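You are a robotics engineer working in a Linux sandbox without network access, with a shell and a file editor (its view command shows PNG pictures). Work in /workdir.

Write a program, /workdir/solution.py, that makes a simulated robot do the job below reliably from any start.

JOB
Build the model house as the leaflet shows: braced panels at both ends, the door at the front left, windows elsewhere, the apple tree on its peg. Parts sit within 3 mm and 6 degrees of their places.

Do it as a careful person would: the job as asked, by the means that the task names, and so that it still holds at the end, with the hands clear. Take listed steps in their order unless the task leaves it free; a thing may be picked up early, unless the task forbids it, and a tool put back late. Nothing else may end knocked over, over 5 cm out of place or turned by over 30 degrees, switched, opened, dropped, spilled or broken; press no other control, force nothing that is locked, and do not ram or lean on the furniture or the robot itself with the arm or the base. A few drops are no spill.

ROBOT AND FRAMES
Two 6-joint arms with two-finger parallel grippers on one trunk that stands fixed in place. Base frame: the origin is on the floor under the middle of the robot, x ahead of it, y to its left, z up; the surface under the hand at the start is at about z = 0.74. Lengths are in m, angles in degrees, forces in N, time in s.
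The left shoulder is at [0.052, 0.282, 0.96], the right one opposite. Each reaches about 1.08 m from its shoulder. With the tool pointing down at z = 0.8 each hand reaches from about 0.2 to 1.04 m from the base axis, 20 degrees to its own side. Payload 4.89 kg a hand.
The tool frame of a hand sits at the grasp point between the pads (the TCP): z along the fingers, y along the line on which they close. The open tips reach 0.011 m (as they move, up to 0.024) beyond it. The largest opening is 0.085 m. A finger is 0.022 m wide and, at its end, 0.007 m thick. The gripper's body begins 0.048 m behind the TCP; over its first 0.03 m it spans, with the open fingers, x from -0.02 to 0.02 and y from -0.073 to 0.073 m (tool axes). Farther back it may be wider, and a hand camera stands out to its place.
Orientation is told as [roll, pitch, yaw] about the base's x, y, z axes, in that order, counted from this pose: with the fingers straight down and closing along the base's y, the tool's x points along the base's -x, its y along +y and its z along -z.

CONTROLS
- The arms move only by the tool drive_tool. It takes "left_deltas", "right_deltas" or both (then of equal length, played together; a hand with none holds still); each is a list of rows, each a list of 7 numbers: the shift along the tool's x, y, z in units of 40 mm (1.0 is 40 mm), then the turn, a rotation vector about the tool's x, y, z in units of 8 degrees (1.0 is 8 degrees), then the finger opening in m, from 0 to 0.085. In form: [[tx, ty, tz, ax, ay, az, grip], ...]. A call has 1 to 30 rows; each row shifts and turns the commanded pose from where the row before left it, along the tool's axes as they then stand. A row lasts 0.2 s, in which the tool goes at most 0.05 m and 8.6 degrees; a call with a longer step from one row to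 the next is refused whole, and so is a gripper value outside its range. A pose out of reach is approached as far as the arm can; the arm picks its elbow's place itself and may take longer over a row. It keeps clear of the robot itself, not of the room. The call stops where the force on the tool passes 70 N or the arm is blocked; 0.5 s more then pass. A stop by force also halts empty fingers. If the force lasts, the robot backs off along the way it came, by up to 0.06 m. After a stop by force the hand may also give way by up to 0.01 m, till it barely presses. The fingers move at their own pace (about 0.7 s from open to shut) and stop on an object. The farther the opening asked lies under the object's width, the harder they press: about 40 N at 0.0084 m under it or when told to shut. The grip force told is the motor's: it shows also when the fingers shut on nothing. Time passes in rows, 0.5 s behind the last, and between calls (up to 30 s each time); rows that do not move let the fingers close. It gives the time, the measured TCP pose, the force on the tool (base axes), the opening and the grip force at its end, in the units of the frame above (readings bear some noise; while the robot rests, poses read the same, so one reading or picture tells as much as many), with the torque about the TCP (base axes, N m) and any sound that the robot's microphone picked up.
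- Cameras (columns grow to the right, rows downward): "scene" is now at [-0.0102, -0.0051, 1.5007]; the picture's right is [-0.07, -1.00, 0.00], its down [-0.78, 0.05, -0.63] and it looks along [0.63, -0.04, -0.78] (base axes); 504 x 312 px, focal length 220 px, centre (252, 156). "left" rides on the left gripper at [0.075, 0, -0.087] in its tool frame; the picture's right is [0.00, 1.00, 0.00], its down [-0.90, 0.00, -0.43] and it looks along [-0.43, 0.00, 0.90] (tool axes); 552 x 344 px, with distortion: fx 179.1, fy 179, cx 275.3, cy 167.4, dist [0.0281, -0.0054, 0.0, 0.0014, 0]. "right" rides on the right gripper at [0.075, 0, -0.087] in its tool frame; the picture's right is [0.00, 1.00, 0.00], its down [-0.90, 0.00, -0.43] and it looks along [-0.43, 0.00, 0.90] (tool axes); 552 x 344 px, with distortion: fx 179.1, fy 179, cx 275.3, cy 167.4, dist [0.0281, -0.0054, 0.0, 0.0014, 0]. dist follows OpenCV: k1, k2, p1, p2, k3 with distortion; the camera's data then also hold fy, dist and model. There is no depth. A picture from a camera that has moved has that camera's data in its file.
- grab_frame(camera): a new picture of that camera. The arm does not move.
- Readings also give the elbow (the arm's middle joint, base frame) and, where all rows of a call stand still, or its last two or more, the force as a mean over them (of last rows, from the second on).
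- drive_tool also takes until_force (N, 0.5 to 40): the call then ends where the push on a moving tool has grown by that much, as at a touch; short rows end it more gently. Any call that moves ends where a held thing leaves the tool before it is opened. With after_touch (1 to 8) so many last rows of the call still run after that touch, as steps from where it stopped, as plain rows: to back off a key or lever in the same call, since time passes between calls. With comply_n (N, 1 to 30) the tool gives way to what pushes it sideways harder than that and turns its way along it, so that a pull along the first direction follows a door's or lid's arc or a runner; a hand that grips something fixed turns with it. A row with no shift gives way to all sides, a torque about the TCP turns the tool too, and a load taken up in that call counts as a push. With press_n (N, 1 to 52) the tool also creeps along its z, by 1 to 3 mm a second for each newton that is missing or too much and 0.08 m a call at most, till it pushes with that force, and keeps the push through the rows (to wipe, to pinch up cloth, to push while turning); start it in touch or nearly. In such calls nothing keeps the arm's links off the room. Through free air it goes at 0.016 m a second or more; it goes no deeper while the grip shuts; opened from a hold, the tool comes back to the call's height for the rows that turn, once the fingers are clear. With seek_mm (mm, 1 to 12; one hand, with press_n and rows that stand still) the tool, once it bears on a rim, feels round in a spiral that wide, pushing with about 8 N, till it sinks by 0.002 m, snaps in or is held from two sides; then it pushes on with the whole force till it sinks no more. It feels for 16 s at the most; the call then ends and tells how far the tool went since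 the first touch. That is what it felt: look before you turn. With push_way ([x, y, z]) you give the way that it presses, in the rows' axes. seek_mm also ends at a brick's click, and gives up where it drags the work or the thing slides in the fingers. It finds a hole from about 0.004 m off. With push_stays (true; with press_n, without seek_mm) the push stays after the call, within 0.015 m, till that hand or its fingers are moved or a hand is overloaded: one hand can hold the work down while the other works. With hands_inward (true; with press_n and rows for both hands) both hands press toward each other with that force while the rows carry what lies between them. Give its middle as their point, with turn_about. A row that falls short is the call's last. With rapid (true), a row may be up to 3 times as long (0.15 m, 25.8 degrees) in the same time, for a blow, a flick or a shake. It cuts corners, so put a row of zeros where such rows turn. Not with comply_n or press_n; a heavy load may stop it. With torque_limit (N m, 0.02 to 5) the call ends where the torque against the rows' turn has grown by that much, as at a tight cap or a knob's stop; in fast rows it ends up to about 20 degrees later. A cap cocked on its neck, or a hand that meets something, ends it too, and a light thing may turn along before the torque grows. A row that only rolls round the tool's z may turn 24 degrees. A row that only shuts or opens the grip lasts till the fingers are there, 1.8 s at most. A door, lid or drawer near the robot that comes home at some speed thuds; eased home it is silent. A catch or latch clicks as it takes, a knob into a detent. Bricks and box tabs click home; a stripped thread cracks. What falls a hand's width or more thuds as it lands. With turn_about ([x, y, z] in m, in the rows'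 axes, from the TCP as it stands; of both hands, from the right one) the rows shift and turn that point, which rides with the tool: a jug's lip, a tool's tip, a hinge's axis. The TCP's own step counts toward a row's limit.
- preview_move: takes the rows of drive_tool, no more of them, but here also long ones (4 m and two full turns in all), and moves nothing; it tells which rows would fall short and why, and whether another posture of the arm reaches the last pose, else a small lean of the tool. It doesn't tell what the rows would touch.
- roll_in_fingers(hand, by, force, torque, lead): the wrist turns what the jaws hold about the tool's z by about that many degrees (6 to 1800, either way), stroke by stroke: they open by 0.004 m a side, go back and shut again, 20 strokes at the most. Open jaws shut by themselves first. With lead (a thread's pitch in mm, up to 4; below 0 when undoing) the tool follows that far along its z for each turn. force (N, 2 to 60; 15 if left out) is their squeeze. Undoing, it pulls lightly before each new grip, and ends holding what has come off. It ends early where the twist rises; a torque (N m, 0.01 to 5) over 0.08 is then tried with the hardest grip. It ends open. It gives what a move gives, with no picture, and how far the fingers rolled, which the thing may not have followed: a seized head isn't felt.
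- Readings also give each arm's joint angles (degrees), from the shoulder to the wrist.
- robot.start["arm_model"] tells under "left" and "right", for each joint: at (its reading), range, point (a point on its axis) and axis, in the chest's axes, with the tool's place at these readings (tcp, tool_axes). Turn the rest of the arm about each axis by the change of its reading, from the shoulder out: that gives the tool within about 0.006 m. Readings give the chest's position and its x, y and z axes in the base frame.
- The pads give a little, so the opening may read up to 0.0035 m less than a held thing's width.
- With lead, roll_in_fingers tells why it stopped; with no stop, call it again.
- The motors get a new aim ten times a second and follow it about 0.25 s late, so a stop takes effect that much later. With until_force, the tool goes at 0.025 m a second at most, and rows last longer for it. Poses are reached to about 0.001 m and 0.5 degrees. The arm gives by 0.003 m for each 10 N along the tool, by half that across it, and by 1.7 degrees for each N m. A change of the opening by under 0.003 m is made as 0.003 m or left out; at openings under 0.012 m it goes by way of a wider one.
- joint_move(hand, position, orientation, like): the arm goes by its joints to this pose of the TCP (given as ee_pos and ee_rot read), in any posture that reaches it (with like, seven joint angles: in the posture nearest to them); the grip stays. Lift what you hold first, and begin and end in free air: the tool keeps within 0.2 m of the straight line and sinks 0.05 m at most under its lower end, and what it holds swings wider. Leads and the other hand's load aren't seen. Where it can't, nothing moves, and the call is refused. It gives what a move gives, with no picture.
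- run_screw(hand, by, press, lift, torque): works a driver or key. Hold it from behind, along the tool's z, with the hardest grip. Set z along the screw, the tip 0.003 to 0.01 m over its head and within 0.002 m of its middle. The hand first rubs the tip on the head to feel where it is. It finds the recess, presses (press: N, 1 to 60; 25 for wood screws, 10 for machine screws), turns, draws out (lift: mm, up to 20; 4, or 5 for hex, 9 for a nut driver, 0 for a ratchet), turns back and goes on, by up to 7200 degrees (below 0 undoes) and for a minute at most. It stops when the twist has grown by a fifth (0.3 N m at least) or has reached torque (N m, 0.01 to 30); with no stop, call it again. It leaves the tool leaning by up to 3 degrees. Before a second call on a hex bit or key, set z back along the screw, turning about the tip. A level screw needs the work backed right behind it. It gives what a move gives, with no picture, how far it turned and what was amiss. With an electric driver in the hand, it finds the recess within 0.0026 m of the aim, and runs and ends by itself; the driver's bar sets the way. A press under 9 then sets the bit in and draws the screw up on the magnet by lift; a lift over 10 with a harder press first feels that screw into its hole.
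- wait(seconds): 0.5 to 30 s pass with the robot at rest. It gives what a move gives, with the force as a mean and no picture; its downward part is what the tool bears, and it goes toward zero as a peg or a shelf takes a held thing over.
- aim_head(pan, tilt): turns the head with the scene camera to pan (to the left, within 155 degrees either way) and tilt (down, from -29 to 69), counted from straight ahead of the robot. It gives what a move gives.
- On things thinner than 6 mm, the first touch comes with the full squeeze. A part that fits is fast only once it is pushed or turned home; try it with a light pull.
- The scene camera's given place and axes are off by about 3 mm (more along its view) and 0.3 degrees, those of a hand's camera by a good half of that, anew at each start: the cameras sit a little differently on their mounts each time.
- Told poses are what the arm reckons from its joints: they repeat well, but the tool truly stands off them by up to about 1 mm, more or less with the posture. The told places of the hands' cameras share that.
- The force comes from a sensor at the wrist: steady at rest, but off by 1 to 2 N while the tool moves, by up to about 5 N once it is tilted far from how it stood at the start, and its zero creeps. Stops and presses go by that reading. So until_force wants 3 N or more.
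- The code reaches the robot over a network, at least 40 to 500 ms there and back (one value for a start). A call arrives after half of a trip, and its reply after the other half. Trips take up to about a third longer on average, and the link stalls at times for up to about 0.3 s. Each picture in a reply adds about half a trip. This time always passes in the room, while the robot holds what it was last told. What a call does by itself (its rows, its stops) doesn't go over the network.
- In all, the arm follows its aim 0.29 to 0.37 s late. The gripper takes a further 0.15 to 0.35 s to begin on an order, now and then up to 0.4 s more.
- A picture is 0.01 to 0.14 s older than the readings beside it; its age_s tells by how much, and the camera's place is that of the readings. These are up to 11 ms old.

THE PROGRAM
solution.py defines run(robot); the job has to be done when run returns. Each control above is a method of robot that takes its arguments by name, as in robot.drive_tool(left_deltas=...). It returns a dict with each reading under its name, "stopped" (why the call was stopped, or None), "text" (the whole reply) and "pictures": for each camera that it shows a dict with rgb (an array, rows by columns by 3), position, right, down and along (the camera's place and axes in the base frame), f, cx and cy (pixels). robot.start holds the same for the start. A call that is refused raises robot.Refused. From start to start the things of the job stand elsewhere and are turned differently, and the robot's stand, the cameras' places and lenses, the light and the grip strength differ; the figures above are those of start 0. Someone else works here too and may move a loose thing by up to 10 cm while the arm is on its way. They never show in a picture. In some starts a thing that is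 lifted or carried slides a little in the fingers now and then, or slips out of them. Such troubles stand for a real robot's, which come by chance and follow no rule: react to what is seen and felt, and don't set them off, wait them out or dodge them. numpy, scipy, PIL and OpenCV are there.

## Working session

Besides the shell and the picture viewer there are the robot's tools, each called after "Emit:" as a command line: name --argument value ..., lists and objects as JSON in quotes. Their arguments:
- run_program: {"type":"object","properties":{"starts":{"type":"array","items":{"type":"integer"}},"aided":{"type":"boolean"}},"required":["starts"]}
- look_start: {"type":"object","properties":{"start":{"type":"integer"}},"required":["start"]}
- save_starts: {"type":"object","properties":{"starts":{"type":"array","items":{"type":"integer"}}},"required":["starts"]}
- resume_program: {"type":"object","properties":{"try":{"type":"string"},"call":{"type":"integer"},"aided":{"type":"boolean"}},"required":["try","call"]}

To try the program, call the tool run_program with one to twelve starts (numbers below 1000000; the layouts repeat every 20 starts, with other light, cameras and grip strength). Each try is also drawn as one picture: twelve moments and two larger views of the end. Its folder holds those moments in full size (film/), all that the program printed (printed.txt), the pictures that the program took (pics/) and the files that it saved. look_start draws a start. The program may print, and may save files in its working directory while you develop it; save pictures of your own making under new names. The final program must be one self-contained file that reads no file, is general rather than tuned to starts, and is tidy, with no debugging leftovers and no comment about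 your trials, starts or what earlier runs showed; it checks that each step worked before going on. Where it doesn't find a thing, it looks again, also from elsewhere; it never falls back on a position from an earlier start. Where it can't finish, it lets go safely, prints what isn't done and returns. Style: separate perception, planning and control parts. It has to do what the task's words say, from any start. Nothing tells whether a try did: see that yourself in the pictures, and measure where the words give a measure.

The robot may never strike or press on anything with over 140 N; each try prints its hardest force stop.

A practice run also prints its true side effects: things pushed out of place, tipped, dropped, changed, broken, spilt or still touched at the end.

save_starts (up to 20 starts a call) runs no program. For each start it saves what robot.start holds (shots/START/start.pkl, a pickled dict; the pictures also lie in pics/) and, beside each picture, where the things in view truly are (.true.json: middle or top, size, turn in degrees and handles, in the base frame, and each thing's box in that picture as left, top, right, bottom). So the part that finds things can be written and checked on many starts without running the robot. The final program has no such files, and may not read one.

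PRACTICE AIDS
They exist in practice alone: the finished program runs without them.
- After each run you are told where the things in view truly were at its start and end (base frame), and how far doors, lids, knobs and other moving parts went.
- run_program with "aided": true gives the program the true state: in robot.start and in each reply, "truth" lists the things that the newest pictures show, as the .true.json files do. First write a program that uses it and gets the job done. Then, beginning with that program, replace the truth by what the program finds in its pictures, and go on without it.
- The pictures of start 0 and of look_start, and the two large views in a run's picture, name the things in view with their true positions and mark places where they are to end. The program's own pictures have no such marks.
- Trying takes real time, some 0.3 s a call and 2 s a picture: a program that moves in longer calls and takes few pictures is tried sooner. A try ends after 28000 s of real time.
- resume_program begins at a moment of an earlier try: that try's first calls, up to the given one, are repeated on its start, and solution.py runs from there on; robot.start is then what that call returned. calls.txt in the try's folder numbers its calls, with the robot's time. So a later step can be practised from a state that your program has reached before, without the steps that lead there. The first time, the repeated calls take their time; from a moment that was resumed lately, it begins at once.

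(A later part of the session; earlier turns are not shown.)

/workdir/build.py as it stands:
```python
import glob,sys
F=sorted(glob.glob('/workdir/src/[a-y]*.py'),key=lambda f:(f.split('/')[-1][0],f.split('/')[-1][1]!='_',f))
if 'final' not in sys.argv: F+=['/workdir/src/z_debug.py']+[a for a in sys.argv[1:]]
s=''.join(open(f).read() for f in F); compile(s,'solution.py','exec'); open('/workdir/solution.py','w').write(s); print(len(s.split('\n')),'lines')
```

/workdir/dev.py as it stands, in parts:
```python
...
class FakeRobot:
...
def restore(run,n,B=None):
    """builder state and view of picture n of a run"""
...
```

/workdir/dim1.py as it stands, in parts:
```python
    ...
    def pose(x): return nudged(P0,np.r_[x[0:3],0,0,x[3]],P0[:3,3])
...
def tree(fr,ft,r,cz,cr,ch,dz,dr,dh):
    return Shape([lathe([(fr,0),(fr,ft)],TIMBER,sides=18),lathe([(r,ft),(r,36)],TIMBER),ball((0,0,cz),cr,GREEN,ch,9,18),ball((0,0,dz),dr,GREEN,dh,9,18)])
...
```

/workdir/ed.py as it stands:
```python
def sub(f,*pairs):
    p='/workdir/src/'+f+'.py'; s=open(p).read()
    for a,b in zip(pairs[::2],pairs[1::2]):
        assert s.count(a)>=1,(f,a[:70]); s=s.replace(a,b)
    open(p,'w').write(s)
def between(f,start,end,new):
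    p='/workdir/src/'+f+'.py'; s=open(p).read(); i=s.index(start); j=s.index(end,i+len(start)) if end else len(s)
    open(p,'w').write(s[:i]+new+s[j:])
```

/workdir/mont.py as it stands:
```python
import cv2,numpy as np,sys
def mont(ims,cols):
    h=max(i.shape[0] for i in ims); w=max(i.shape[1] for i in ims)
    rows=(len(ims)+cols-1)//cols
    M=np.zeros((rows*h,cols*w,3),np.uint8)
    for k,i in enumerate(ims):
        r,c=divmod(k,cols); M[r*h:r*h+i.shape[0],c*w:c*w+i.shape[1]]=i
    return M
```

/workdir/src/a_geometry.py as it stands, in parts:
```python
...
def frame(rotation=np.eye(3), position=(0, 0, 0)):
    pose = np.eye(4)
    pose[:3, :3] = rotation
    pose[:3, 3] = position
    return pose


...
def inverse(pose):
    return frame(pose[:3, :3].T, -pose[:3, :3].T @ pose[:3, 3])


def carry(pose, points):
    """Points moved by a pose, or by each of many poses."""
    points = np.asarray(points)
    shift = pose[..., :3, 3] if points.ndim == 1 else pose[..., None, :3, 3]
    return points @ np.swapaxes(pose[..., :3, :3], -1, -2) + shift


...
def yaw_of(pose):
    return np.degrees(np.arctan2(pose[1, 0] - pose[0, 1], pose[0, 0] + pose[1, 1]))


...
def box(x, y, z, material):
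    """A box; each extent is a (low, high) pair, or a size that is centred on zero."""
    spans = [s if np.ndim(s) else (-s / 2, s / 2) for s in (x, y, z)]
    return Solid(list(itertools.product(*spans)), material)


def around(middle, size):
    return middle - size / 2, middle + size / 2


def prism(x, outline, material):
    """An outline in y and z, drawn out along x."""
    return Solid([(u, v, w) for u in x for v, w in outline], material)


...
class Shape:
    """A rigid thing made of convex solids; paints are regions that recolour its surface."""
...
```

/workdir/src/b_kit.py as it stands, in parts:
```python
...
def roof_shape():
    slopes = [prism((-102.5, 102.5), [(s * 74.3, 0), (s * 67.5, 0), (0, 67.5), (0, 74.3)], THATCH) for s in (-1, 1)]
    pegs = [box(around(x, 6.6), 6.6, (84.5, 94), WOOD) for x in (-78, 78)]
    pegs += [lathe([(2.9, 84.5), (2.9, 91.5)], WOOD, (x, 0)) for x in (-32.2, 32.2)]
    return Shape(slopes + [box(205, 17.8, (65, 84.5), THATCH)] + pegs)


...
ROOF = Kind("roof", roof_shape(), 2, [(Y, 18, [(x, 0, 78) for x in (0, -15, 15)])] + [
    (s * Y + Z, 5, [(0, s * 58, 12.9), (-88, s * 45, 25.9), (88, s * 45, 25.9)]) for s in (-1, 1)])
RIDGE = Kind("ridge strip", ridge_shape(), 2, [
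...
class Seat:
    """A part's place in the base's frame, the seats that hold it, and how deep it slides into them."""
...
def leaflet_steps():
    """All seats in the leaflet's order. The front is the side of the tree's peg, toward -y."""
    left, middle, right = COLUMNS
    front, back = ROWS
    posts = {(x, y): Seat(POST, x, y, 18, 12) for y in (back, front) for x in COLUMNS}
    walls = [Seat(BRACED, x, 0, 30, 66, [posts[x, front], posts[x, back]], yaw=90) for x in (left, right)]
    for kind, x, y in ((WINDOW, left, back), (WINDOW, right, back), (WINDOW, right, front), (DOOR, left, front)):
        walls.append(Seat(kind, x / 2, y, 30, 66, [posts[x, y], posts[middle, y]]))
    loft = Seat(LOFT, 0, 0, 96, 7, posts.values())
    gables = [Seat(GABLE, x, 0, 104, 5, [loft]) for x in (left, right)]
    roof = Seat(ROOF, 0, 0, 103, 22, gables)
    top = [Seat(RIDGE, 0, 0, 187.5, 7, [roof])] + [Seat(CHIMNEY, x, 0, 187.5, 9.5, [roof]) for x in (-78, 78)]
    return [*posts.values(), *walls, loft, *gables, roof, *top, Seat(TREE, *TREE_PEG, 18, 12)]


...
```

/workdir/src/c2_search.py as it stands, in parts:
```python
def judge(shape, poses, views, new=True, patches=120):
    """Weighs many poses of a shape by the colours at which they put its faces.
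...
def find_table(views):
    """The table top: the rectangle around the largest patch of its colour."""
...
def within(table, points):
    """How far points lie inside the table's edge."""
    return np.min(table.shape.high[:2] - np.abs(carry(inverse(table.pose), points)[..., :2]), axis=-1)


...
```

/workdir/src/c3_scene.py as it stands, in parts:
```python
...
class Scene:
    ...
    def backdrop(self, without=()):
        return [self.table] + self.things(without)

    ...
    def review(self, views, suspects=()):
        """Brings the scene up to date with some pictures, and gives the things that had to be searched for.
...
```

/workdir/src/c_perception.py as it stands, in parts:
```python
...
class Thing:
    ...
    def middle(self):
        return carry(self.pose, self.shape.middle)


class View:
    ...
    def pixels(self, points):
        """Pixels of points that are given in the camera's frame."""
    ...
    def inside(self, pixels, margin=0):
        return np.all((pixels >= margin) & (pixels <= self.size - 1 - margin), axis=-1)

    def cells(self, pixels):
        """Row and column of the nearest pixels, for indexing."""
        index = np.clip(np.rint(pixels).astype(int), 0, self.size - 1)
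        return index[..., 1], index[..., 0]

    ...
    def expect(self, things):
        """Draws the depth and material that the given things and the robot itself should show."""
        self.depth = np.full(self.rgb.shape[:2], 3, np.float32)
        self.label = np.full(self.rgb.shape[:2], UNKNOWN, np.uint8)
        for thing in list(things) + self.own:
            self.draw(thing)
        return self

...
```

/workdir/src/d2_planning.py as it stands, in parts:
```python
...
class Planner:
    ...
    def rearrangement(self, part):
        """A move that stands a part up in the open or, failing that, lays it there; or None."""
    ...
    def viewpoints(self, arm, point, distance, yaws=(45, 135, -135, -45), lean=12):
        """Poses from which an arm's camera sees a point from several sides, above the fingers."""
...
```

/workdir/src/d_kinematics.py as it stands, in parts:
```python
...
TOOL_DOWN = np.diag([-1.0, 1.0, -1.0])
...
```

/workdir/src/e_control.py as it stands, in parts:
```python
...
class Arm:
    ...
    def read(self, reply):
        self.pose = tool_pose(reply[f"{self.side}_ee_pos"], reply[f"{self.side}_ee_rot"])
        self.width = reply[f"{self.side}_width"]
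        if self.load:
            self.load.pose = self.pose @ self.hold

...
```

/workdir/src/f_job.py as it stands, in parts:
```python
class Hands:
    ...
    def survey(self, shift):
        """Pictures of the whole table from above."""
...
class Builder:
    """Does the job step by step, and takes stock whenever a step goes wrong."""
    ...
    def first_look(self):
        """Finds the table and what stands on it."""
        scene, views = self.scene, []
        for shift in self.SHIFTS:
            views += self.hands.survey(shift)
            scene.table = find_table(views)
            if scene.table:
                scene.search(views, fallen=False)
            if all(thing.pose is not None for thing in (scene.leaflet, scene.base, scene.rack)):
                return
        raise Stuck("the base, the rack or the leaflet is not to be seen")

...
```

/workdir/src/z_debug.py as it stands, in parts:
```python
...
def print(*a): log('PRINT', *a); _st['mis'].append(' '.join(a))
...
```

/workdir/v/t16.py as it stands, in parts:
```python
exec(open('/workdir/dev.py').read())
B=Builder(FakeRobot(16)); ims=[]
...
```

View /workdir/v/o.png

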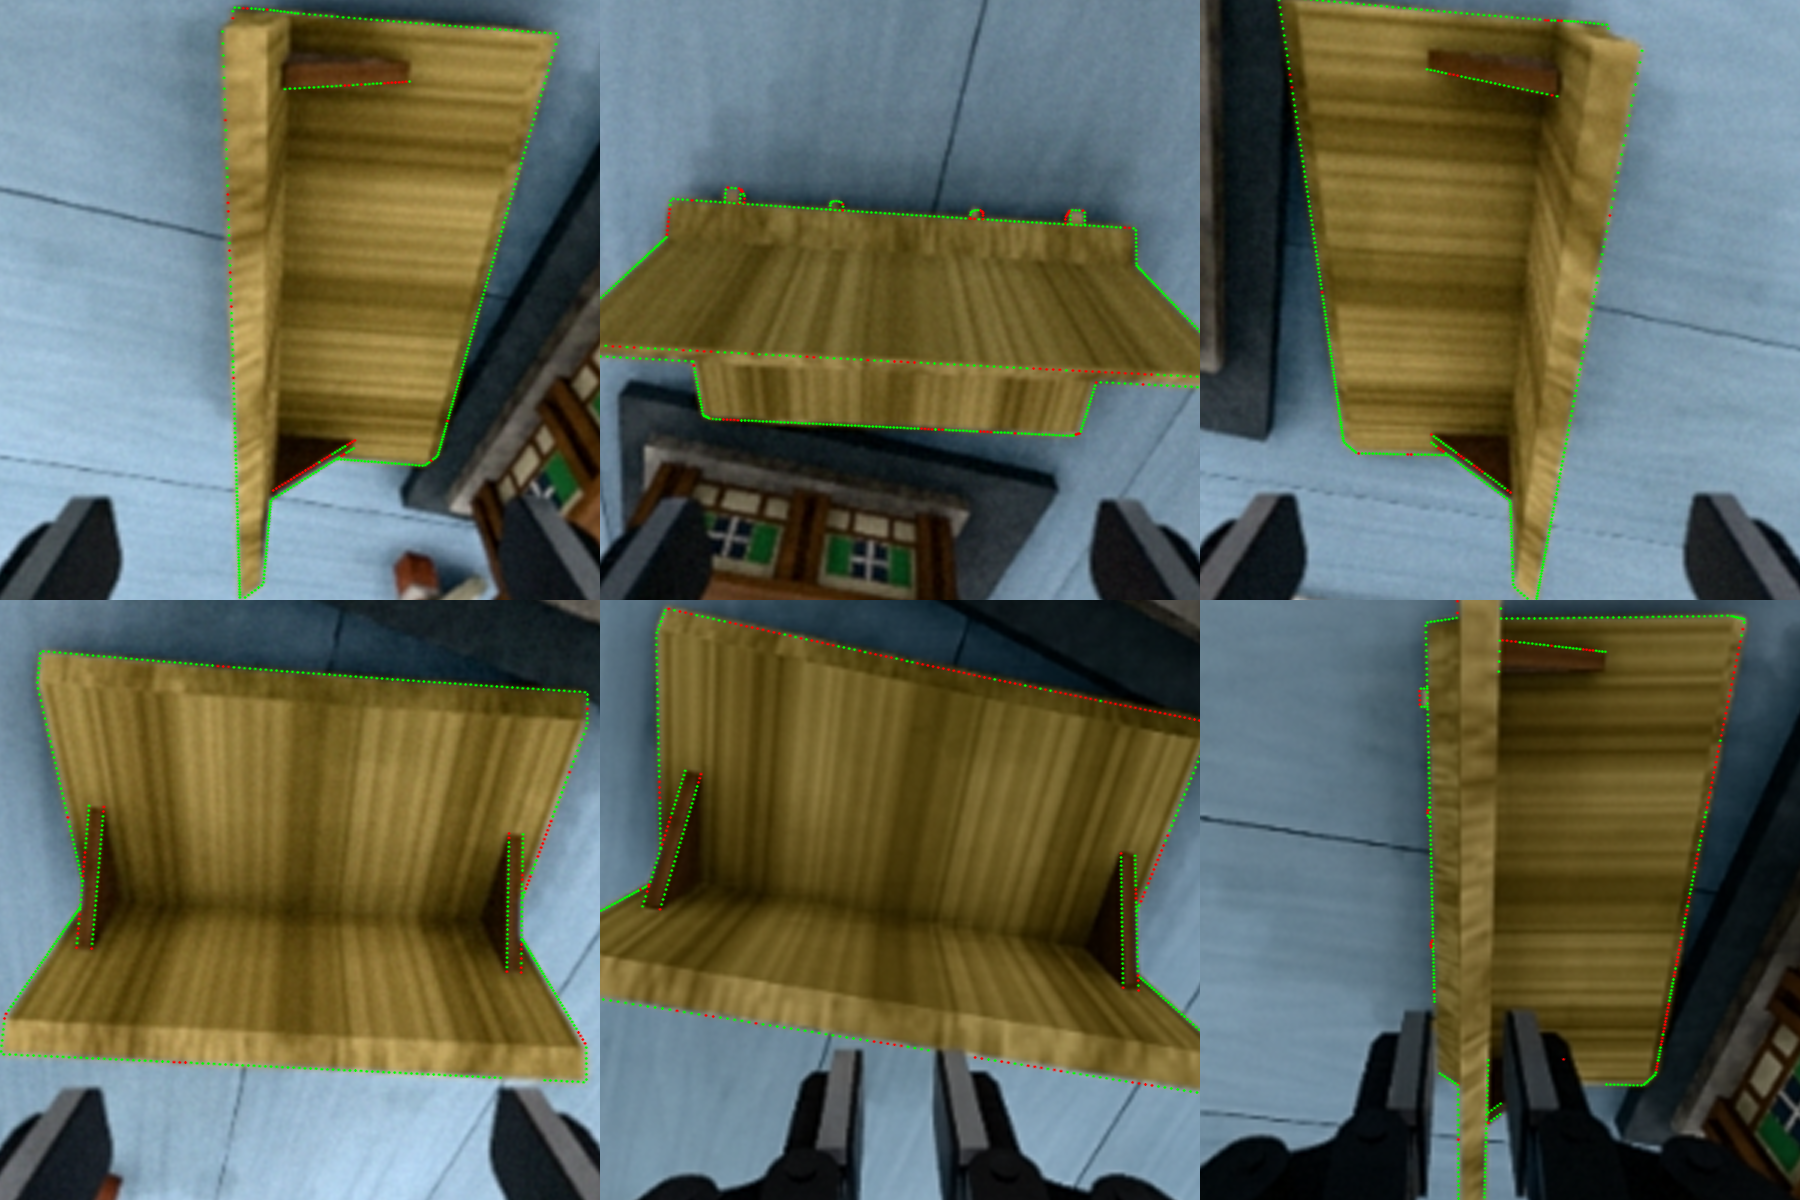

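```bash
cd /workdir; python - <<'E'
from ed import *
sub('b_kit','''    slopes = [prism((-102.5, 102.5), [(s * 74.3, 0), (s * 67.5, 0), (0, 67.5), (0, 74.3)], THATCH) for s in (-1, 1)]
''','''    slopes = [prism((-102.5, 102.5), [(s * 74.2, 0), (s * 61.4, 0), (0, 61.6), (0, 74.3)], THATCH) for s in (-1, 1)]
    gussets = [prism(around(x, 6), [(-33, 30), (33, 30), (0, 63)], TIMBER) for x in (-89, 89)]
''','return Shape(slopes + [box(205','return Shape(slopes + gussets + [box(205',
'(s * Y + Z, 5, [(0, s * 58, 12.9), (-88, s * 45, 25.9), (88, s * 45, 25.9)])','(s * Y + Z, 9, [(0, s * 54, 13.9), (-88, s * 50, 17.9), (88, s * 50, 17.9)])',
'Seat(ROOF, 0, 0, 103, 22, gables)','Seat(ROOF, 0, 0, 103, 32, gables)')
E
cat > t_17.py <<'E'
exec(open('/workdir/dev.py').read())
B=Builder(FakeRobot(17)); ims=[]; P=np.array([.205,-.155,.752])
for n in range(255,289):
    v=restore('015_start17',n,B); s=B.scene
    c=carry(inverse(v.pose),P); px=v.pixels(c)
    if c[2]>0 and v.inside(px):
        v.expect(s.backdrop()); print(n,px,v.depth[v.cells(px)],c[2],v.label[v.cells(px)])
        im=v.rgb.astype(np.uint8)[:,:,::-1].copy(); cv2.circle(im,tuple(px.astype(int)),20,(0,0,255)); cv2.putText(im,str(n),(5,20),0,.7,(0,0,255),2); ims.append(im)
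print(within(s.table,P), s.table.pose, s.table.shape.high)
cv2.imwrite('/workdir/v/o.png',mont(ims,3))
E
python t_17.py
```

```text
255 [141.17 165.64] 3.0 0.4455898121917681 13
258 [327.99 210.4 ] 3.0 0.5495033361800524 13
267 [470.55  46.71] 3.0 0.3670711301750599 13
270 [307.15  50.56] 3.0 0.36929921452059966 13
274 [92.1  54.22] 3.0 0.3756569249725288 13
283 [157.89 233.68] 0.07148339 0.44357079138351585 11
284 [71.88 54.96] 3.0 0.3406398056849248 13
287 [447.71 173.37] 3.0 0.40196181845988 13
288 [310.29 275.92] 0.055848498 0.4604752093492973 11
-0.030000000000000027 [[ 0.   -1.    0.    0.64]
 [ 1.    0.    0.   -0.01]
 [ 0.    0.    1.    0.74]
 [ 0.    0.    0.    1.  ]] [0.75 0.4  0.  ]
```

View /workdir/v/o.png

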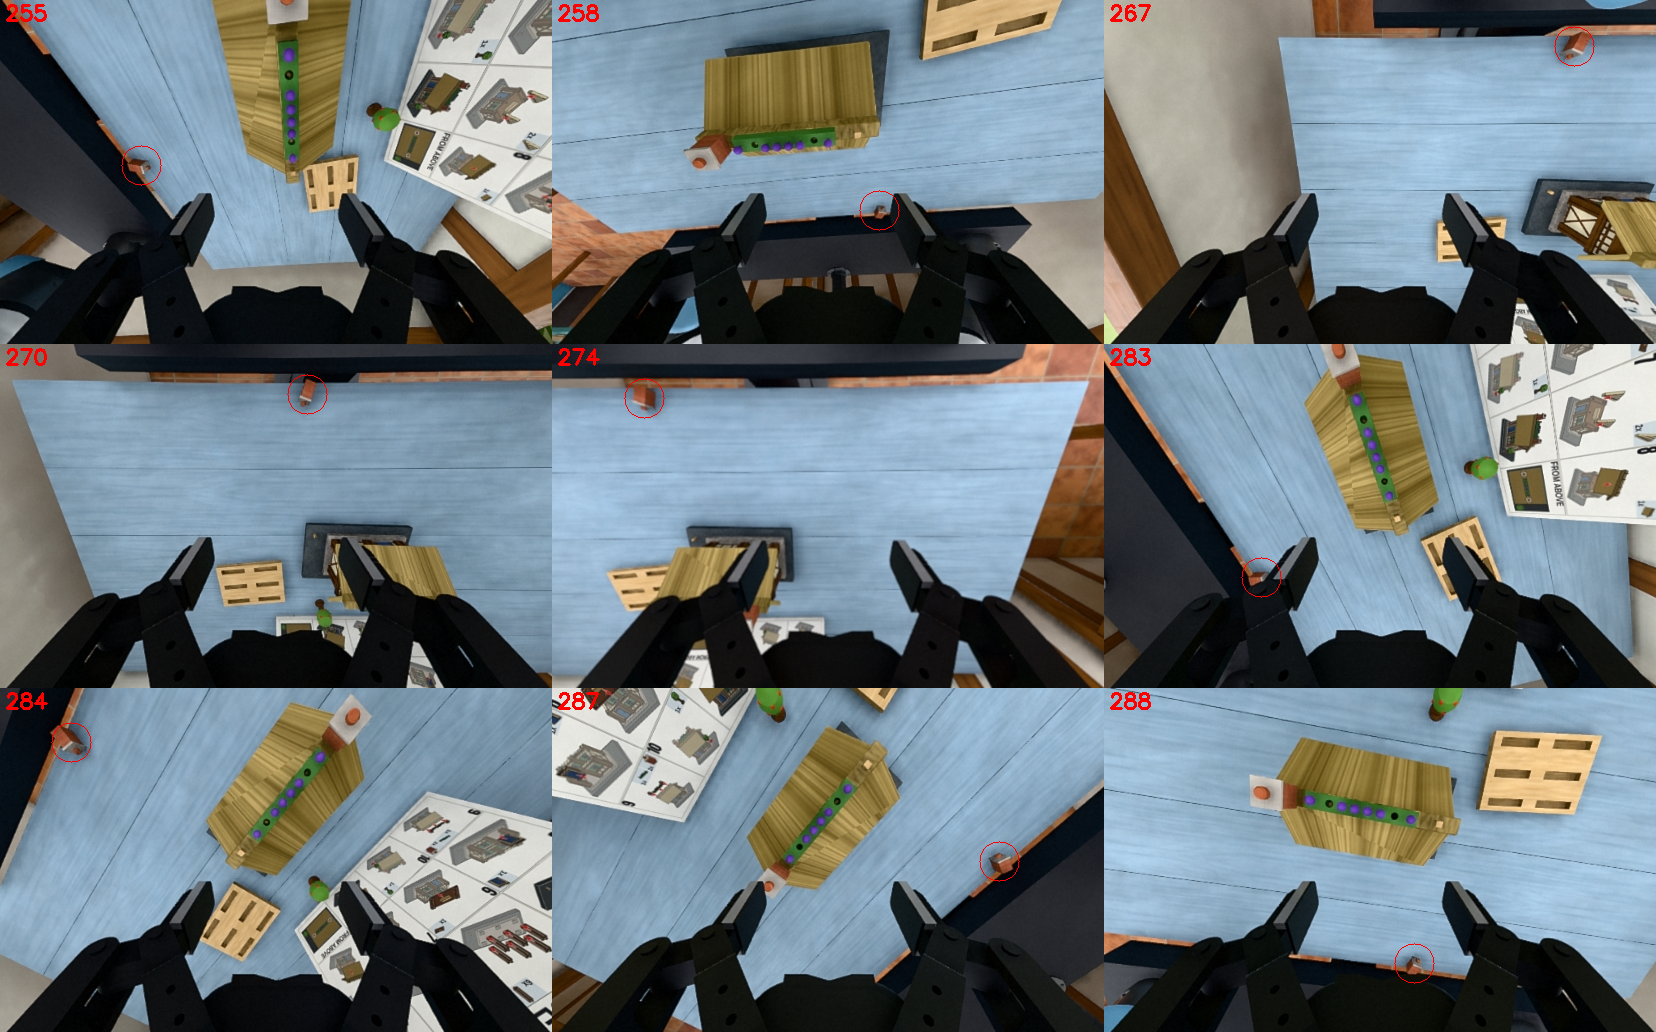

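```bash
cd /workdir; cat mkres.py; python - <<'E'
from ed import *
sub('f_job','''            views += self.hands.survey(shift)
            found += scene.review(views)
''','''            views += self.hands.survey(shift)
            scene.table = find_table(views) or scene.table
            found += scene.review(views)
''')
E
cat > t_17.py <<'E'
exec(open('/workdir/dev.py').read())
B=Builder(FakeRobot(17)); restore('015_start17',259,B); s=B.scene
for ns in (range(259,267),range(259,275),range(259,283)):
    VV=[restore('015_start17',n) for n in ns]
    s.table=find_table(VV); print(carry(s.table.pose,s.table.shape.corners)[:,:2].min(0),carry(s.table.pose,s.table.shape.corners)[:,:2].max(0))
    f=s.review(VV); print([(t.kind.name,t.middle()) for t in f])
    if f: break
ch=f[0]; pl=B.planner
t=time.time(); m=pl.rearrangement(ch); print(m and (m.arm.side, (ch.pose@m.grip.pose)[:3], m.then), time.time()-t)
print([len(list(pl.viewpoints(a,ch.middle(),.22))) for a in B.hands.arms])
E
python t_17.py
```

```text
"""python mkres.py RUN PIC [code file]: dev build that goes on from picture PIC of a run; prints the call number"""
import sys,glob,pickle,base64,os
d=glob.glob(f'/workdir/runs/{sys.argv[1]}*')[0]; st=pickle.load(open(f'{d}/p{int(sys.argv[2]):03d}.pkl','rb'))['state']
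s0=pickle.load(open('/workdir/shots/%d/start.pkl'%(int(d.split('start')[1].split('_')[0])%20),'rb')); s0={k:v for k,v in s0.items() if k!='pictures'}
open('/workdir/v/res.py','w').write(f'''
import base64
_S0,_S=pickle.loads(base64.b64decode({base64.b64encode(pickle.dumps((s0,st)))!r}))
@hook(Builder,'__init__')
def _(o,B,robot):
    robot=Spy(robot); robot.start=_S0; _st['b']=B; o(B,robot._r if 0 else robot); s=B.scene; _st['calls']=_S['call']; _st['res']=True
    for t,q in zip([s.leaflet,s.base,s.rack]+s.parts,_S['poses']): t.pose=q
    s.table=Thing(Shape([box(*(2000*_S['table'][1][:2]),(-30,0),TABLE)]),_S['table'][0])
    s.seated={{SEATS[k]:s.parts[j] for k,j in _S['seated'].items()}}; s.racked={{k:s.parts[j] for k,j in _S['racked'].items()}}
    for a,(pose,w,m,h,l) in zip(B.hands.arms,_S['arms']): a.pose,a.width,a.mount,a.opening=pose,w,m,min(w,.085); assert l is None
    B.chores=[]; every=[s.leaflet,s.base,s.rack]+s.parts; B.mishaps=[Mishap(t,*[every[i] for i in I],place=p) for t,I,p in _S.get('mishaps',[])]
''')
os.system('python /workdir/build.py /workdir/v/res.py '+' '.join(sys.argv[3:])); print(os.path.basename(d),'call',st['call'])
[ 0.22 -0.76] [1.04 0.74]
[]
[ 0.17 -0.75] [1.03 0.75]
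[('chimney', array([ 0.21, -0.16,  0.75]))]
('right', array([[-0.69,  0.33, -0.64,  0.22],
       [ 0.24,  0.95,  0.22, -0.16],
       [ 0.68, -0.  , -0.74,  0.77]]), None) 0.608489990234375
[3, 0]
```

```bash
cd /workdir; python mkres.py 015_start16 181
```

```text
2310 lines
015_start16 call 567
```

Emit:
resume_program --try "015_start16" --call 567 --aided true

```text
start 16: the program ran to its end; ended at 2352 s after 259 calls; force stops 0; side effects: none; picture: runs/016_start16/film.png
truly, at the start (base frame, m): slate base middle [0.555, -0.084, 0.755], turned -4.0 degrees; grooved post middle [0.56, -0.288, 0.783], turned -62.0 degrees; grooved post middle [0.536, -0.44, 0.783], turned -125.0 degrees; grooved post middle [0.511, -0.221, 0.783], turned 166.0 degrees; grooved post middle [0.375, -0.353, 0.783], turned -138.0 degrees; grooved post middle [0.846, -0.368, 0.783], turned -30.0 degrees; grooved post middle [0.725, -0.266, 0.783], turned -56.0 degrees; braced panel middle [0.662, -0.436, 0.779], turned -94.0 degrees; braced panel middle [0.719, -0.35, 0.779], turned -94.0 degrees; window panel middle [0.712, -0.44, 0.779], turned -94.0 degrees; window panel middle [0.613, -0.432, 0.779], turned -94.0 degrees; window panel middle [0.669, -0.346, 0.779], turned -94.0 degrees; door panel middle [0.619, -0.343, 0.779], turned -94.0 degrees; loft floor middle [0.55, 0.134, 0.752], turned 1.0 degrees; gable middle [0.578, -0.574, 0.771], turned -107.0 degrees; gable middle [0.846, -0.576, 0.771], turned -83.0 degrees
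truly, at the end (base frame, m): slate base middle [0.555, -0.084, 0.755], turned -4.0 degrees; grooved post middle [0.534, -0.12, 0.801], turned -94.0 degrees; grooved post middle [0.464, -0.039, 0.801], turned 176.0 degrees; grooved post middle [0.459, -0.115, 0.801], turned -94.0 degrees; grooved post middle [0.61, -0.126, 0.801], turned -4.0 degrees; braced panel middle [0.462, -0.076, 0.803], turned -94.0 degrees; window panel middle [0.572, -0.123, 0.803], turned -4.0 degrees; door panel middle [0.497, -0.117, 0.803], turned -4.0 degrees; loft floor middle [0.538, -0.083, 0.849], turned -4.0 degrees; gable middle [0.462, -0.078, 0.874], turned -4.0 degrees; thatched roof middle [0.539, -0.083, 0.889], turned -4.0 degrees; chimney middle [0.461, -0.078, 0.948], turned 176.0 degrees; chimney middle [0.617, -0.088, 0.948], turned 86.0 degrees; iris strip middle [0.539, -0.083, 0.94], turned -4.0 degrees; apple tree middle [0.661, -0.143, 0.794], turned -154.0 degrees
2 mishaps; ['The house is built.'] seated 20 real 1800
```

```bash
cd /workdir; grep -E "DO |PRINT|FINAL|lower|CALL" runs/016_start16/log.txt | cut -c1-170; python mkres.py 015_start17 258
```

```text
1659.5 DO shift (460.0 280.0 740.0 y0.0 t0.0) roof right g[ 0. 60.  8.] w9 lean 1>68 left g[ 0.  0. 92.] w18 lean 68>0 p8 real 1176
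1741.3 DO shift (460.0 -370.0 740.0 y-150.0 t0.0) gable right g[  0. -15.  -1.] w14 lean 49>69 left g[ 0.  0. 57.] w14 lean 69>0 p14 real 1260
1825.9 DO install 13 gable right g[ 0.  0. 44.] w14 lean 0>0  p20 real 1346
1869.8   lower d[0.0 0.2 -0.2|0.2 0.0 0.0] F [-2.0, -1.1, 0.4] [0.15, -0.3, 0.04]
1873.0 DO install 15 roof left g[ 0.  0. 92.] w18 lean 0>0  p25 real 1392
1919.9   lower d[1.1 -0.0 -0.7|0.1 0.0 -0.0] F [-0.7, 1.0, 0.5] [-0.13, -0.13, 0.05]
1922.9 DO install 16 ridge strip right g[ 5.  0. 29.] w16 lean 15>15  p30 real 1439
1965.0   lower d[0.9 0.0 0.1|0.2 -0.4 -0.3] F [-0.3, -1.5, 0.3] [0.23, -0.02, 0.01]
1968.0 PRINT Looking again: the ridge strip is not where it should be.
2029.5 DO install 16 ridge strip right g[ 0.  0. 27.] w16 lean 1>0  p43 real 1544
2071.2   lower d[-0.2 -0.0 0.1|0.2 0.1 -0.2] F [0.3, -0.9, 0.0] [0.12, 0.05, 0.05]
2074.2 DO install 17 chimney right g[ 0.  0. 35.] w24 lean 0>0  p48 real 1587
2105.5   lower d[-0.2 -0.6 -0.3|-0.1 0.0 0.1] F [-0.4, -0.4, -0.9] [0.04, -0.07, 0.04]
2108.7 DO install 18 chimney left g[ 0.  0. 35.] w24 lean 0>0  p53 real 1619
2152.1   lower d[0.2 -0.2 -0.5|-0.3 0.2 -0.3] F [-0.9, -0.5, 1.4] [0.05, -0.08, -0.01]
2155.5 DO install 19 apple tree right g[ 0.  0. 68.] w41 lean 0>0  p58 real 1659
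2186.1 PRINT Looking again: the apple tree is not where it should be.
2251.3 DO install 19 apple tree right g[ 8. -0. 66.] w41 lean 53>30  p69 real 1731
2305.7   lower d[-0.5 0.1 0.6|0.0 -0.1 -0.2] F [0.7, -0.6, 1.8] [0.11, 0.02, 0.06]
2341.5 FINAL po:0.8/0 po:0.2/0 po:0.3/1 po:0.6/0 po:0.2/0 po:0.7/1 br:1.2/0 br:0.4/0 wi:0.8/0 wi:0.7/0 wi:0.5/0 do:1.0/0 lo:0.8/0 ga:0.5/0 ga:1.3/0 ro:2.1/0 ri:1.6/0 ch:1
2341.5 PRINT The house is built.
2310 lines
015_start17 call 839
```

```bash
cd /workdir; awk '$1>=1900 && $1<=2080' runs/016_start16/log.txt | cut -c1-190; echo; awk '$1>=2152' runs/016_start16/log.txt | cut -c1-220 | head -40
```

```text
1901.2   follow roof True p28 d[0.4 -0.2 0.0|0.0 0.0 0.0] [1.56 1.8 ] e0.89 
1912.7   held p29 [ 0.42 -0.04  0.1 ] [ 0.01  0.   -0.1 ] w0.0181 [0.54 0.64] e0.86 
1912.7   follow base True p29 d[0.0 0.0 0.0|0.0 0.0 0.0] [0. 0.] e0.50 TRUE [-0.1 -0.7  0. ] y0 t0
1919.9   lower d[1.1 -0.0 -0.7|0.1 0.0 -0.0] F [-0.7, 1.0, 0.5] [-0.13, -0.13, 0.05]
1922.9   follow base True p30 d[0.0 0.0 0.0|0.0 0.0 0.0] [0. 0.] e0.50 TRUE [-0.1 -0.7  0. ] y0 t0
1922.9   follow roof True p30 d[1.0 0.3 0.0|0.0 0.0 -0.1] [0.71 0.78] e0.92 
1922.9 DO install 16 ridge strip right g[ 5.  0. 29.] w16 lean 15>15  p30 real 1439
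1937.7   follow base True p31 d[0.0 0.0 0.0|0.0 0.0 0.0] [0. 0.] e0.50 TRUE [-0.1 -0.7  0. ] y0 t0
1937.7   follow roof True p31 d[0.5 -0.9 0.0|0.0 0.0 0.0] [0.92 1.  ] e0.93 
1948.2   follow ridge strip True p33 d[2.3 0.5 0.0|0.0 0.0 -0.1] [1.59 2.11] e0.73 
1958.9   held p34 [ 0.   -0.55 -0.03] [-0.04 -0.01  0.08] w0.0160 [0.71 0.88] e0.59 
1958.9   follow base True p34 d[0.0 0.0 0.0|0.0 0.0 0.0] [0. 0.] e0.50 TRUE [-0.1 -0.7  0. ] y0 t0
1965.0   lower d[0.9 0.0 0.1|0.2 -0.4 -0.3] F [-0.3, -1.5, 0.3] [0.23, -0.02, 0.01]
1968.0   follow base True p35 d[0.0 0.0 0.0|0.0 0.0 0.0] [0. 0.] e0.50 TRUE [-0.1 -0.7  0. ] y0 t0
1968.0   follow ridge strip False p35 d[0.7 0.2 0.0|0.0 0.0 0.1] [0.77 0.96] e0.67 
1968.0 PRINT Looking again: the ridge strip is not where it should be.
1991.9   follow base True p39 d[-0.2 -0.8 0.0|0.0 0.0 0.1] [0.7  0.81] e0.95 TRUE [0.2 0.1 0. ] y0 t0
1991.9   follow rack True p39 d[-0.6 -0.2 0.0|0.0 0.0 -0.3] [2.08 2.33] e0.91 
1991.9   follow ridge strip False p39 d[0.1 0.9 0.0|0.0 0.0 -0.3] [3.17 4.15] e0.80 
1991.9 locate ridge strip True p39 (540.1 -83.6 927.7 y-3.9 t1.5) [3.14 4.16] e0.81  8s
2029.5 locate ridge strip True p43 (540.0 -83.5 927.3 y-4.1 t1.4) [3.07 4.23] e0.79  8s
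2029.5   follow base True p43 d[0.2 0.3 0.0|0.0 0.0 0.0] [0.32 0.41] e0.95 TRUE [-0.  -0.2  0. ] y0 t0
2029.5   follow rack True p43 d[0.3 -0.1 0.0|0.0 0.0 -0.0] [2.33 2.6 ] e0.93 
2029.5 DO install 16 ridge strip right g[ 0.  0. 27.] w16 lean 1>0  p43 real 1544
2045.6   follow base True p44 d[-0.0 0.0 0.0|0.0 0.0 -0.0] [0. 0.] e0.37 TRUE [-0.  -0.2  0. ] y0 t0
2045.6   follow roof True p44 d[-0.2 0.4 0.0|0.0 0.0 -0.1] [0.77 0.83] e0.94 
2056.3   follow ridge strip True p46 d[-0.1 0.2 0.3|1.1 0.1 0.4] [1.52 2.04] e0.82 
2065.1   held p47 [ 0.16 -0.34  0.12] [ 0.01 -0.24 -0.05] w0.0160 [0.66 0.84] e0.74 
2065.1   follow base True p47 d[0.0 0.0 0.0|0.0 0.0 0.0] [0. 0.] e0.50 TRUE [-0.  -0.2  0. ] y0 t0
2071.2   lower d[-0.2 -0.0 0.1|0.2 0.1 -0.2] F [0.3, -0.9, 0.0] [0.12, 0.05, 0.05]
2074.2   follow base True p48 d[0.0 0.0 0.0|0.0 0.0 0.0] [0. 0.] e0.42 TRUE [-0.  -0.2  0. ] y0 t0
2074.2   follow ridge strip True p48 d[0.1 0.0 0.0|0.0 0.0 0.3] [0.63 0.9 ] e0.74 
2074.2 DO install 17 chimney right g[ 0.  0. 35.] w24 lean 0>0  p48 real 1587
2079.3   follow base True p49 d[0.2 -0.1 0.0|0.0 0.0 0.0] [0.2  0.22] e0.98 TRUE [-0.2 -0.1  0. ] y0 t0
2079.3   follow roof True p49 d[-0.1 0.3 0.0|0.0 0.0 0.1] [0.68 0.78] e0.92 

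2152.1   lower d[0.2 -0.2 -0.5|-0.3 0.2 -0.3] F [-0.9, -0.5, 1.4] [0.05, -0.08, -0.01]
2155.5   follow base True p58 d[0.0 0.0 0.0|0.0 0.0 0.0] [0. 0.] e0.50 TRUE [ 0.3 -0.3  0. ] y-0 t0
2155.5   follow chimney True p58 d[0.3 -0.3 0.0|0.0 0.0 -0.1] [0.67 0.76] e0.83 
2155.5 DO install 19 apple tree right g[ 0.  0. 68.] w41 lean 0>0  p58 real 1659
2175.3   follow base True p59 d[-0.2 -0.3 0.0|0.0 0.0 -0.2] [0.46 0.49] e0.87 TRUE [0.5 0.  0. ] y0 t0
2186.1   follow apple tree False p61 d[0.0 0.0 0.0|0.0 0.0 0.0] [-1.76  1.76] e0.01 
2186.1 PRINT Looking again: the apple tree is not where it should be.
2215.3   follow base True p65 d[-0.5 0.0 0.0|0.0 0.0 -0.0] [1.47 1.67] e0.85 TRUE [ 1. -0.  0.] y0 t0
2215.3   follow rack True p65 d[-0.6 0.9 0.0|0.0 0.0 0.1] [3.87 4.14] e0.98 
2215.3   follow apple tree False p65 d[0.0 0.0 0.0|0.0 0.0 0.0] [-3.69  3.69] e0.02 
2215.3 locate apple tree True p65 (784.0 -95.8 752.2 y120.1 t79.6) [3.2  3.87] e0.80  7s
2251.3 locate apple tree True p69 (784.1 -95.5 751.8 y82.7 t79.8) [3.11 3.63] e0.75  7s
2251.3   follow base True p69 d[-0.0 -0.3 0.0|0.0 0.0 0.2] [1.37 1.55] e0.81 TRUE [1.  0.3 0. ] y0 t0
2251.3   follow rack True p69 d[-0.0 -0.5 0.0|0.0 0.0 0.1] [2.46 2.66] e0.94 
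2251.3 DO install 19 apple tree right g[ 8. -0. 66.] w41 lean 53>30  p69 real 1731
2262.6   follow base True p70 d[-0.1 0.5 0.0|0.0 0.0 -0.0] [0.47 0.52] e0.75 TRUE [ 1.1 -0.2  0. ] y0 t0
2281.6   follow apple tree True p72 d[0.0 0.0 -0.1|0.1 0.0 0.0] [1.49 1.86] e0.71 
2299.6   held p73 [-0.99  0.97  0.96] [-1.15 -1.66  0.01] w0.0416 [0.86 0.89] e0.66 
2299.6   follow base True p73 d[0.1 -0.2 0.0|0.0 0.0 0.0] [0.34 0.38] e0.73 TRUE [1.1 0.  0. ] y0 t0
2305.7   lower d[-0.5 0.1 0.6|0.0 -0.1 -0.2] F [0.7, -0.6, 1.8] [0.11, 0.02, 0.06]
2308.8   follow base True p74 d[-0.3 0.0 0.0|0.0 0.0 -0.0] [0.33 0.4 ] e0.76 TRUE [ 1.4 -0.   0. ] y0 t0
2308.8   follow apple tree True p74 d[0.6 0.3 0.0|0.0 0.0 0.0] [0.86 0.91] e0.74 
2341.5   follow base True p78 d[1.4 -0.1 0.0|0.0 0.0 0.0] [1.31 1.57] e0.93 TRUE [0.  0.2 0. ] y0 t0
2341.5   follow roof True p78 d[0.2 -0.6 0.0|0.0 0.0 0.2] [2.65 3.  ] e0.92 
2341.5   follow ridge strip True p78 d[-0.3 0.3 0.0|0.0 0.0 -0.1] [2.9  3.58] e0.85 
2341.5   follow chimney True p78 d[-0.1 -0.1 0.0|0.0 0.0 -0.4] [3.03 3.6 ] e0.88 
2341.5   follow chimney True p78 d[0.2 0.5 0.0|0.0 0.0 0.2] [2.81 3.23] e0.87 
2341.5   follow apple tree True p78 d[-1.2 0.1 0.0|0.0 0.0 0.0] [1.21 1.8 ] e0.77 
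2341.5 FINAL po:0.8/0 po:0.2/0 po:0.3/1 po:0.6/0 po:0.2/0 po:0.7/1 br:1.2/0 br:0.4/0 wi:0.8/0 wi:0.7/0 wi:0.5/0 do:1.0/0 lo:0.8/0 ga:0.5/0 ga:1.3/0 ro:2.1/0 ri:1.6/0 ch:1.8/0 ch:2.1/0 ap:0.7/0
2341.5 PRINT The house is built.
```

```bash
cd /workdir; cat > t_16.py <<'E'
exec(open('/workdir/dev.py').read())
B=Builder(FakeRobot(16)); ims=[]; P=np.array([.803,-.254,.776]); Q=np.array([.79,-.1,.76])
for n in range(1,62):
    v=restore('016_start16',n,B); s=B.scene; tree=s.parts[-1]
    c=carry(inverse(v.pose),P); px=v.pixels(c)
    if c[2]>0 and v.inside(px):
        v.expect(s.backdrop()); e=judge(tree.shape,tree.pose,[v],new=False,patches=600)
        if e[1]>0.1: print(n,v.state['call'],tree.middle(),np.array(e),px)
print([ (t['name'],t['centre']) for t in v.state['truth']])
E
python t_16.py
```

```text
2 572 [ 0.8  -0.25  0.78] [0.71 0.97] [327.02 244.01]
3 574 [ 0.8  -0.25  0.78] [0.78 0.97] [ 85.29 184.69]
5 582 [ 0.8  -0.25  0.78] [0.59 0.75] [499.24 237.77]
10 592 [ 0.8  -0.25  0.78] [0.78 0.96] [ 40.02 247.75]
26 669 [ 0.8  -0.25  0.78] [0.72 0.95] [208.72 248.22]
36 704 [ 0.8  -0.25  0.78] [0.78 0.95] [409.92 165.17]
37 706 [ 0.8  -0.25  0.78] [0.75 0.96] [230.39 214.83]
38 708 [ 0.8  -0.25  0.78] [0.73 0.85] [53.64 14.68]
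40 713 [ 0.8  -0.25  0.78] [0.81 0.93] [399.36 144.02]
41 715 [ 0.8  -0.25  0.78] [0.72 0.95] [233.32 194.82]
44 721 [ 0.8  -0.25  0.78] [0.66 0.85] [212.87 242.12]
45 723 [ 0.8  -0.25  0.78] [0.74 0.92] [75.27 63.72]
49 738 [ 0.8  -0.25  0.78] [0.31 0.52] [217.84 261.97]
54 755 [ 0.8  -0.25  0.78] [0.18 0.34] [207.18 214.28]
57 764 [ 0.8  -0.25  0.78] [0.31 0.47] [202.62 220.2 ]
58 769 [ 0.8  -0.25  0.78] [0.24 0.37] [207.73 214.35]
60 775 [ 0.8  -0.25  0.78] [-0.69  0.69] [277.99 162.71]
61 777 [ 0.8  -0.25  0.78] [-0.69  0.69] [278.18 165.15]
[('slate base', [0.555, -0.084, 0.755]), ('grooved post', [0.54, -0.044, 0.801]), ('grooved post', [0.534, -0.12, 0.801]), ('grooved post', [0.464, -0.039, 0.801]), ('grooved post', [0.459, -0.115, 0.801]), ('grooved post', [0.61, -0.126, 0.801]), ('grooved post', [0.616, -0.05, 0.801]), ('braced panel', [0.613, -0.088, 0.803]), ('braced panel', [0.462, -0.076, 0.803]), ('window panel', [0.572, -0.123, 0.803]), ('window panel', [0.577, -0.047, 0.803]), ('window panel', [0.501, -0.042, 0.803]), ('door panel', [0.497, -0.117, 0.803]), ('loft floor', [0.538, -0.083, 0.849]), ('gable', [0.462, -0.078, 0.874]), ('gable', [0.614, -0.088, 0.874])]
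```

```bash
cd /workdir; cat > t_16.py <<'E'
exec(open('/workdir/dev.py').read())
ims=[]
for n in (57,58,59,60,61,62):
    im=cv2.imread('runs/016_start16/p%03d.png'%n); cv2.putText(im,str(n),(5,20),0,.7,(0,0,255),2); ims.append(im)
    v=restore('016_start16',n); print(n,v.arm,[ (a[0][:3,3],round(yaw_of(a[0]@frame(TOOL_DOWN)))) for a in v.state['arms']])
cv2.imwrite('/workdir/v/o.png',mont(ims,3))
E
python t_16.py; sed -n 769,778p runs/016_start16/calls.txt
```

```text
57 1 [(array([ 0.33, -0.58,  1.1 ]), 0), (array([ 0.62, -0.09,  0.99]), -4)]
58 1 [(array([ 0.33, -0.58,  1.1 ]), 0), (array([ 0.62, -0.09,  1.01]), -4)]
59 0 [(array([ 0.66, -0.14,  0.88]), 176), (array([0.33, 0.58, 1.1 ]), 0)]
60 0 [(array([ 0.8 , -0.25,  0.86]), 69), (array([0.33, 0.58, 1.1 ]), 0)]
61 0 [(array([ 0.8 , -0.25,  0.85]), 148), (array([0.33, 0.58, 1.1 ]), 0)]
62 0 [(array([ 0.81, -0.24,  0.95]), -122), (array([0.33, 0.58, 1.1 ]), 0)]
769 2155.9 s grab_frame
770 2166.2 s drive_tool
771 2167.6 s drive_tool
772 2175.3 s drive_tool
773 2175.7 s grab_frame
774 2181.3 s drive_tool
775 2181.7 s grab_frame
776 2186.1 s drive_tool
777 2186.5 s grab_frame
778 2188.4 s drive_tool
```

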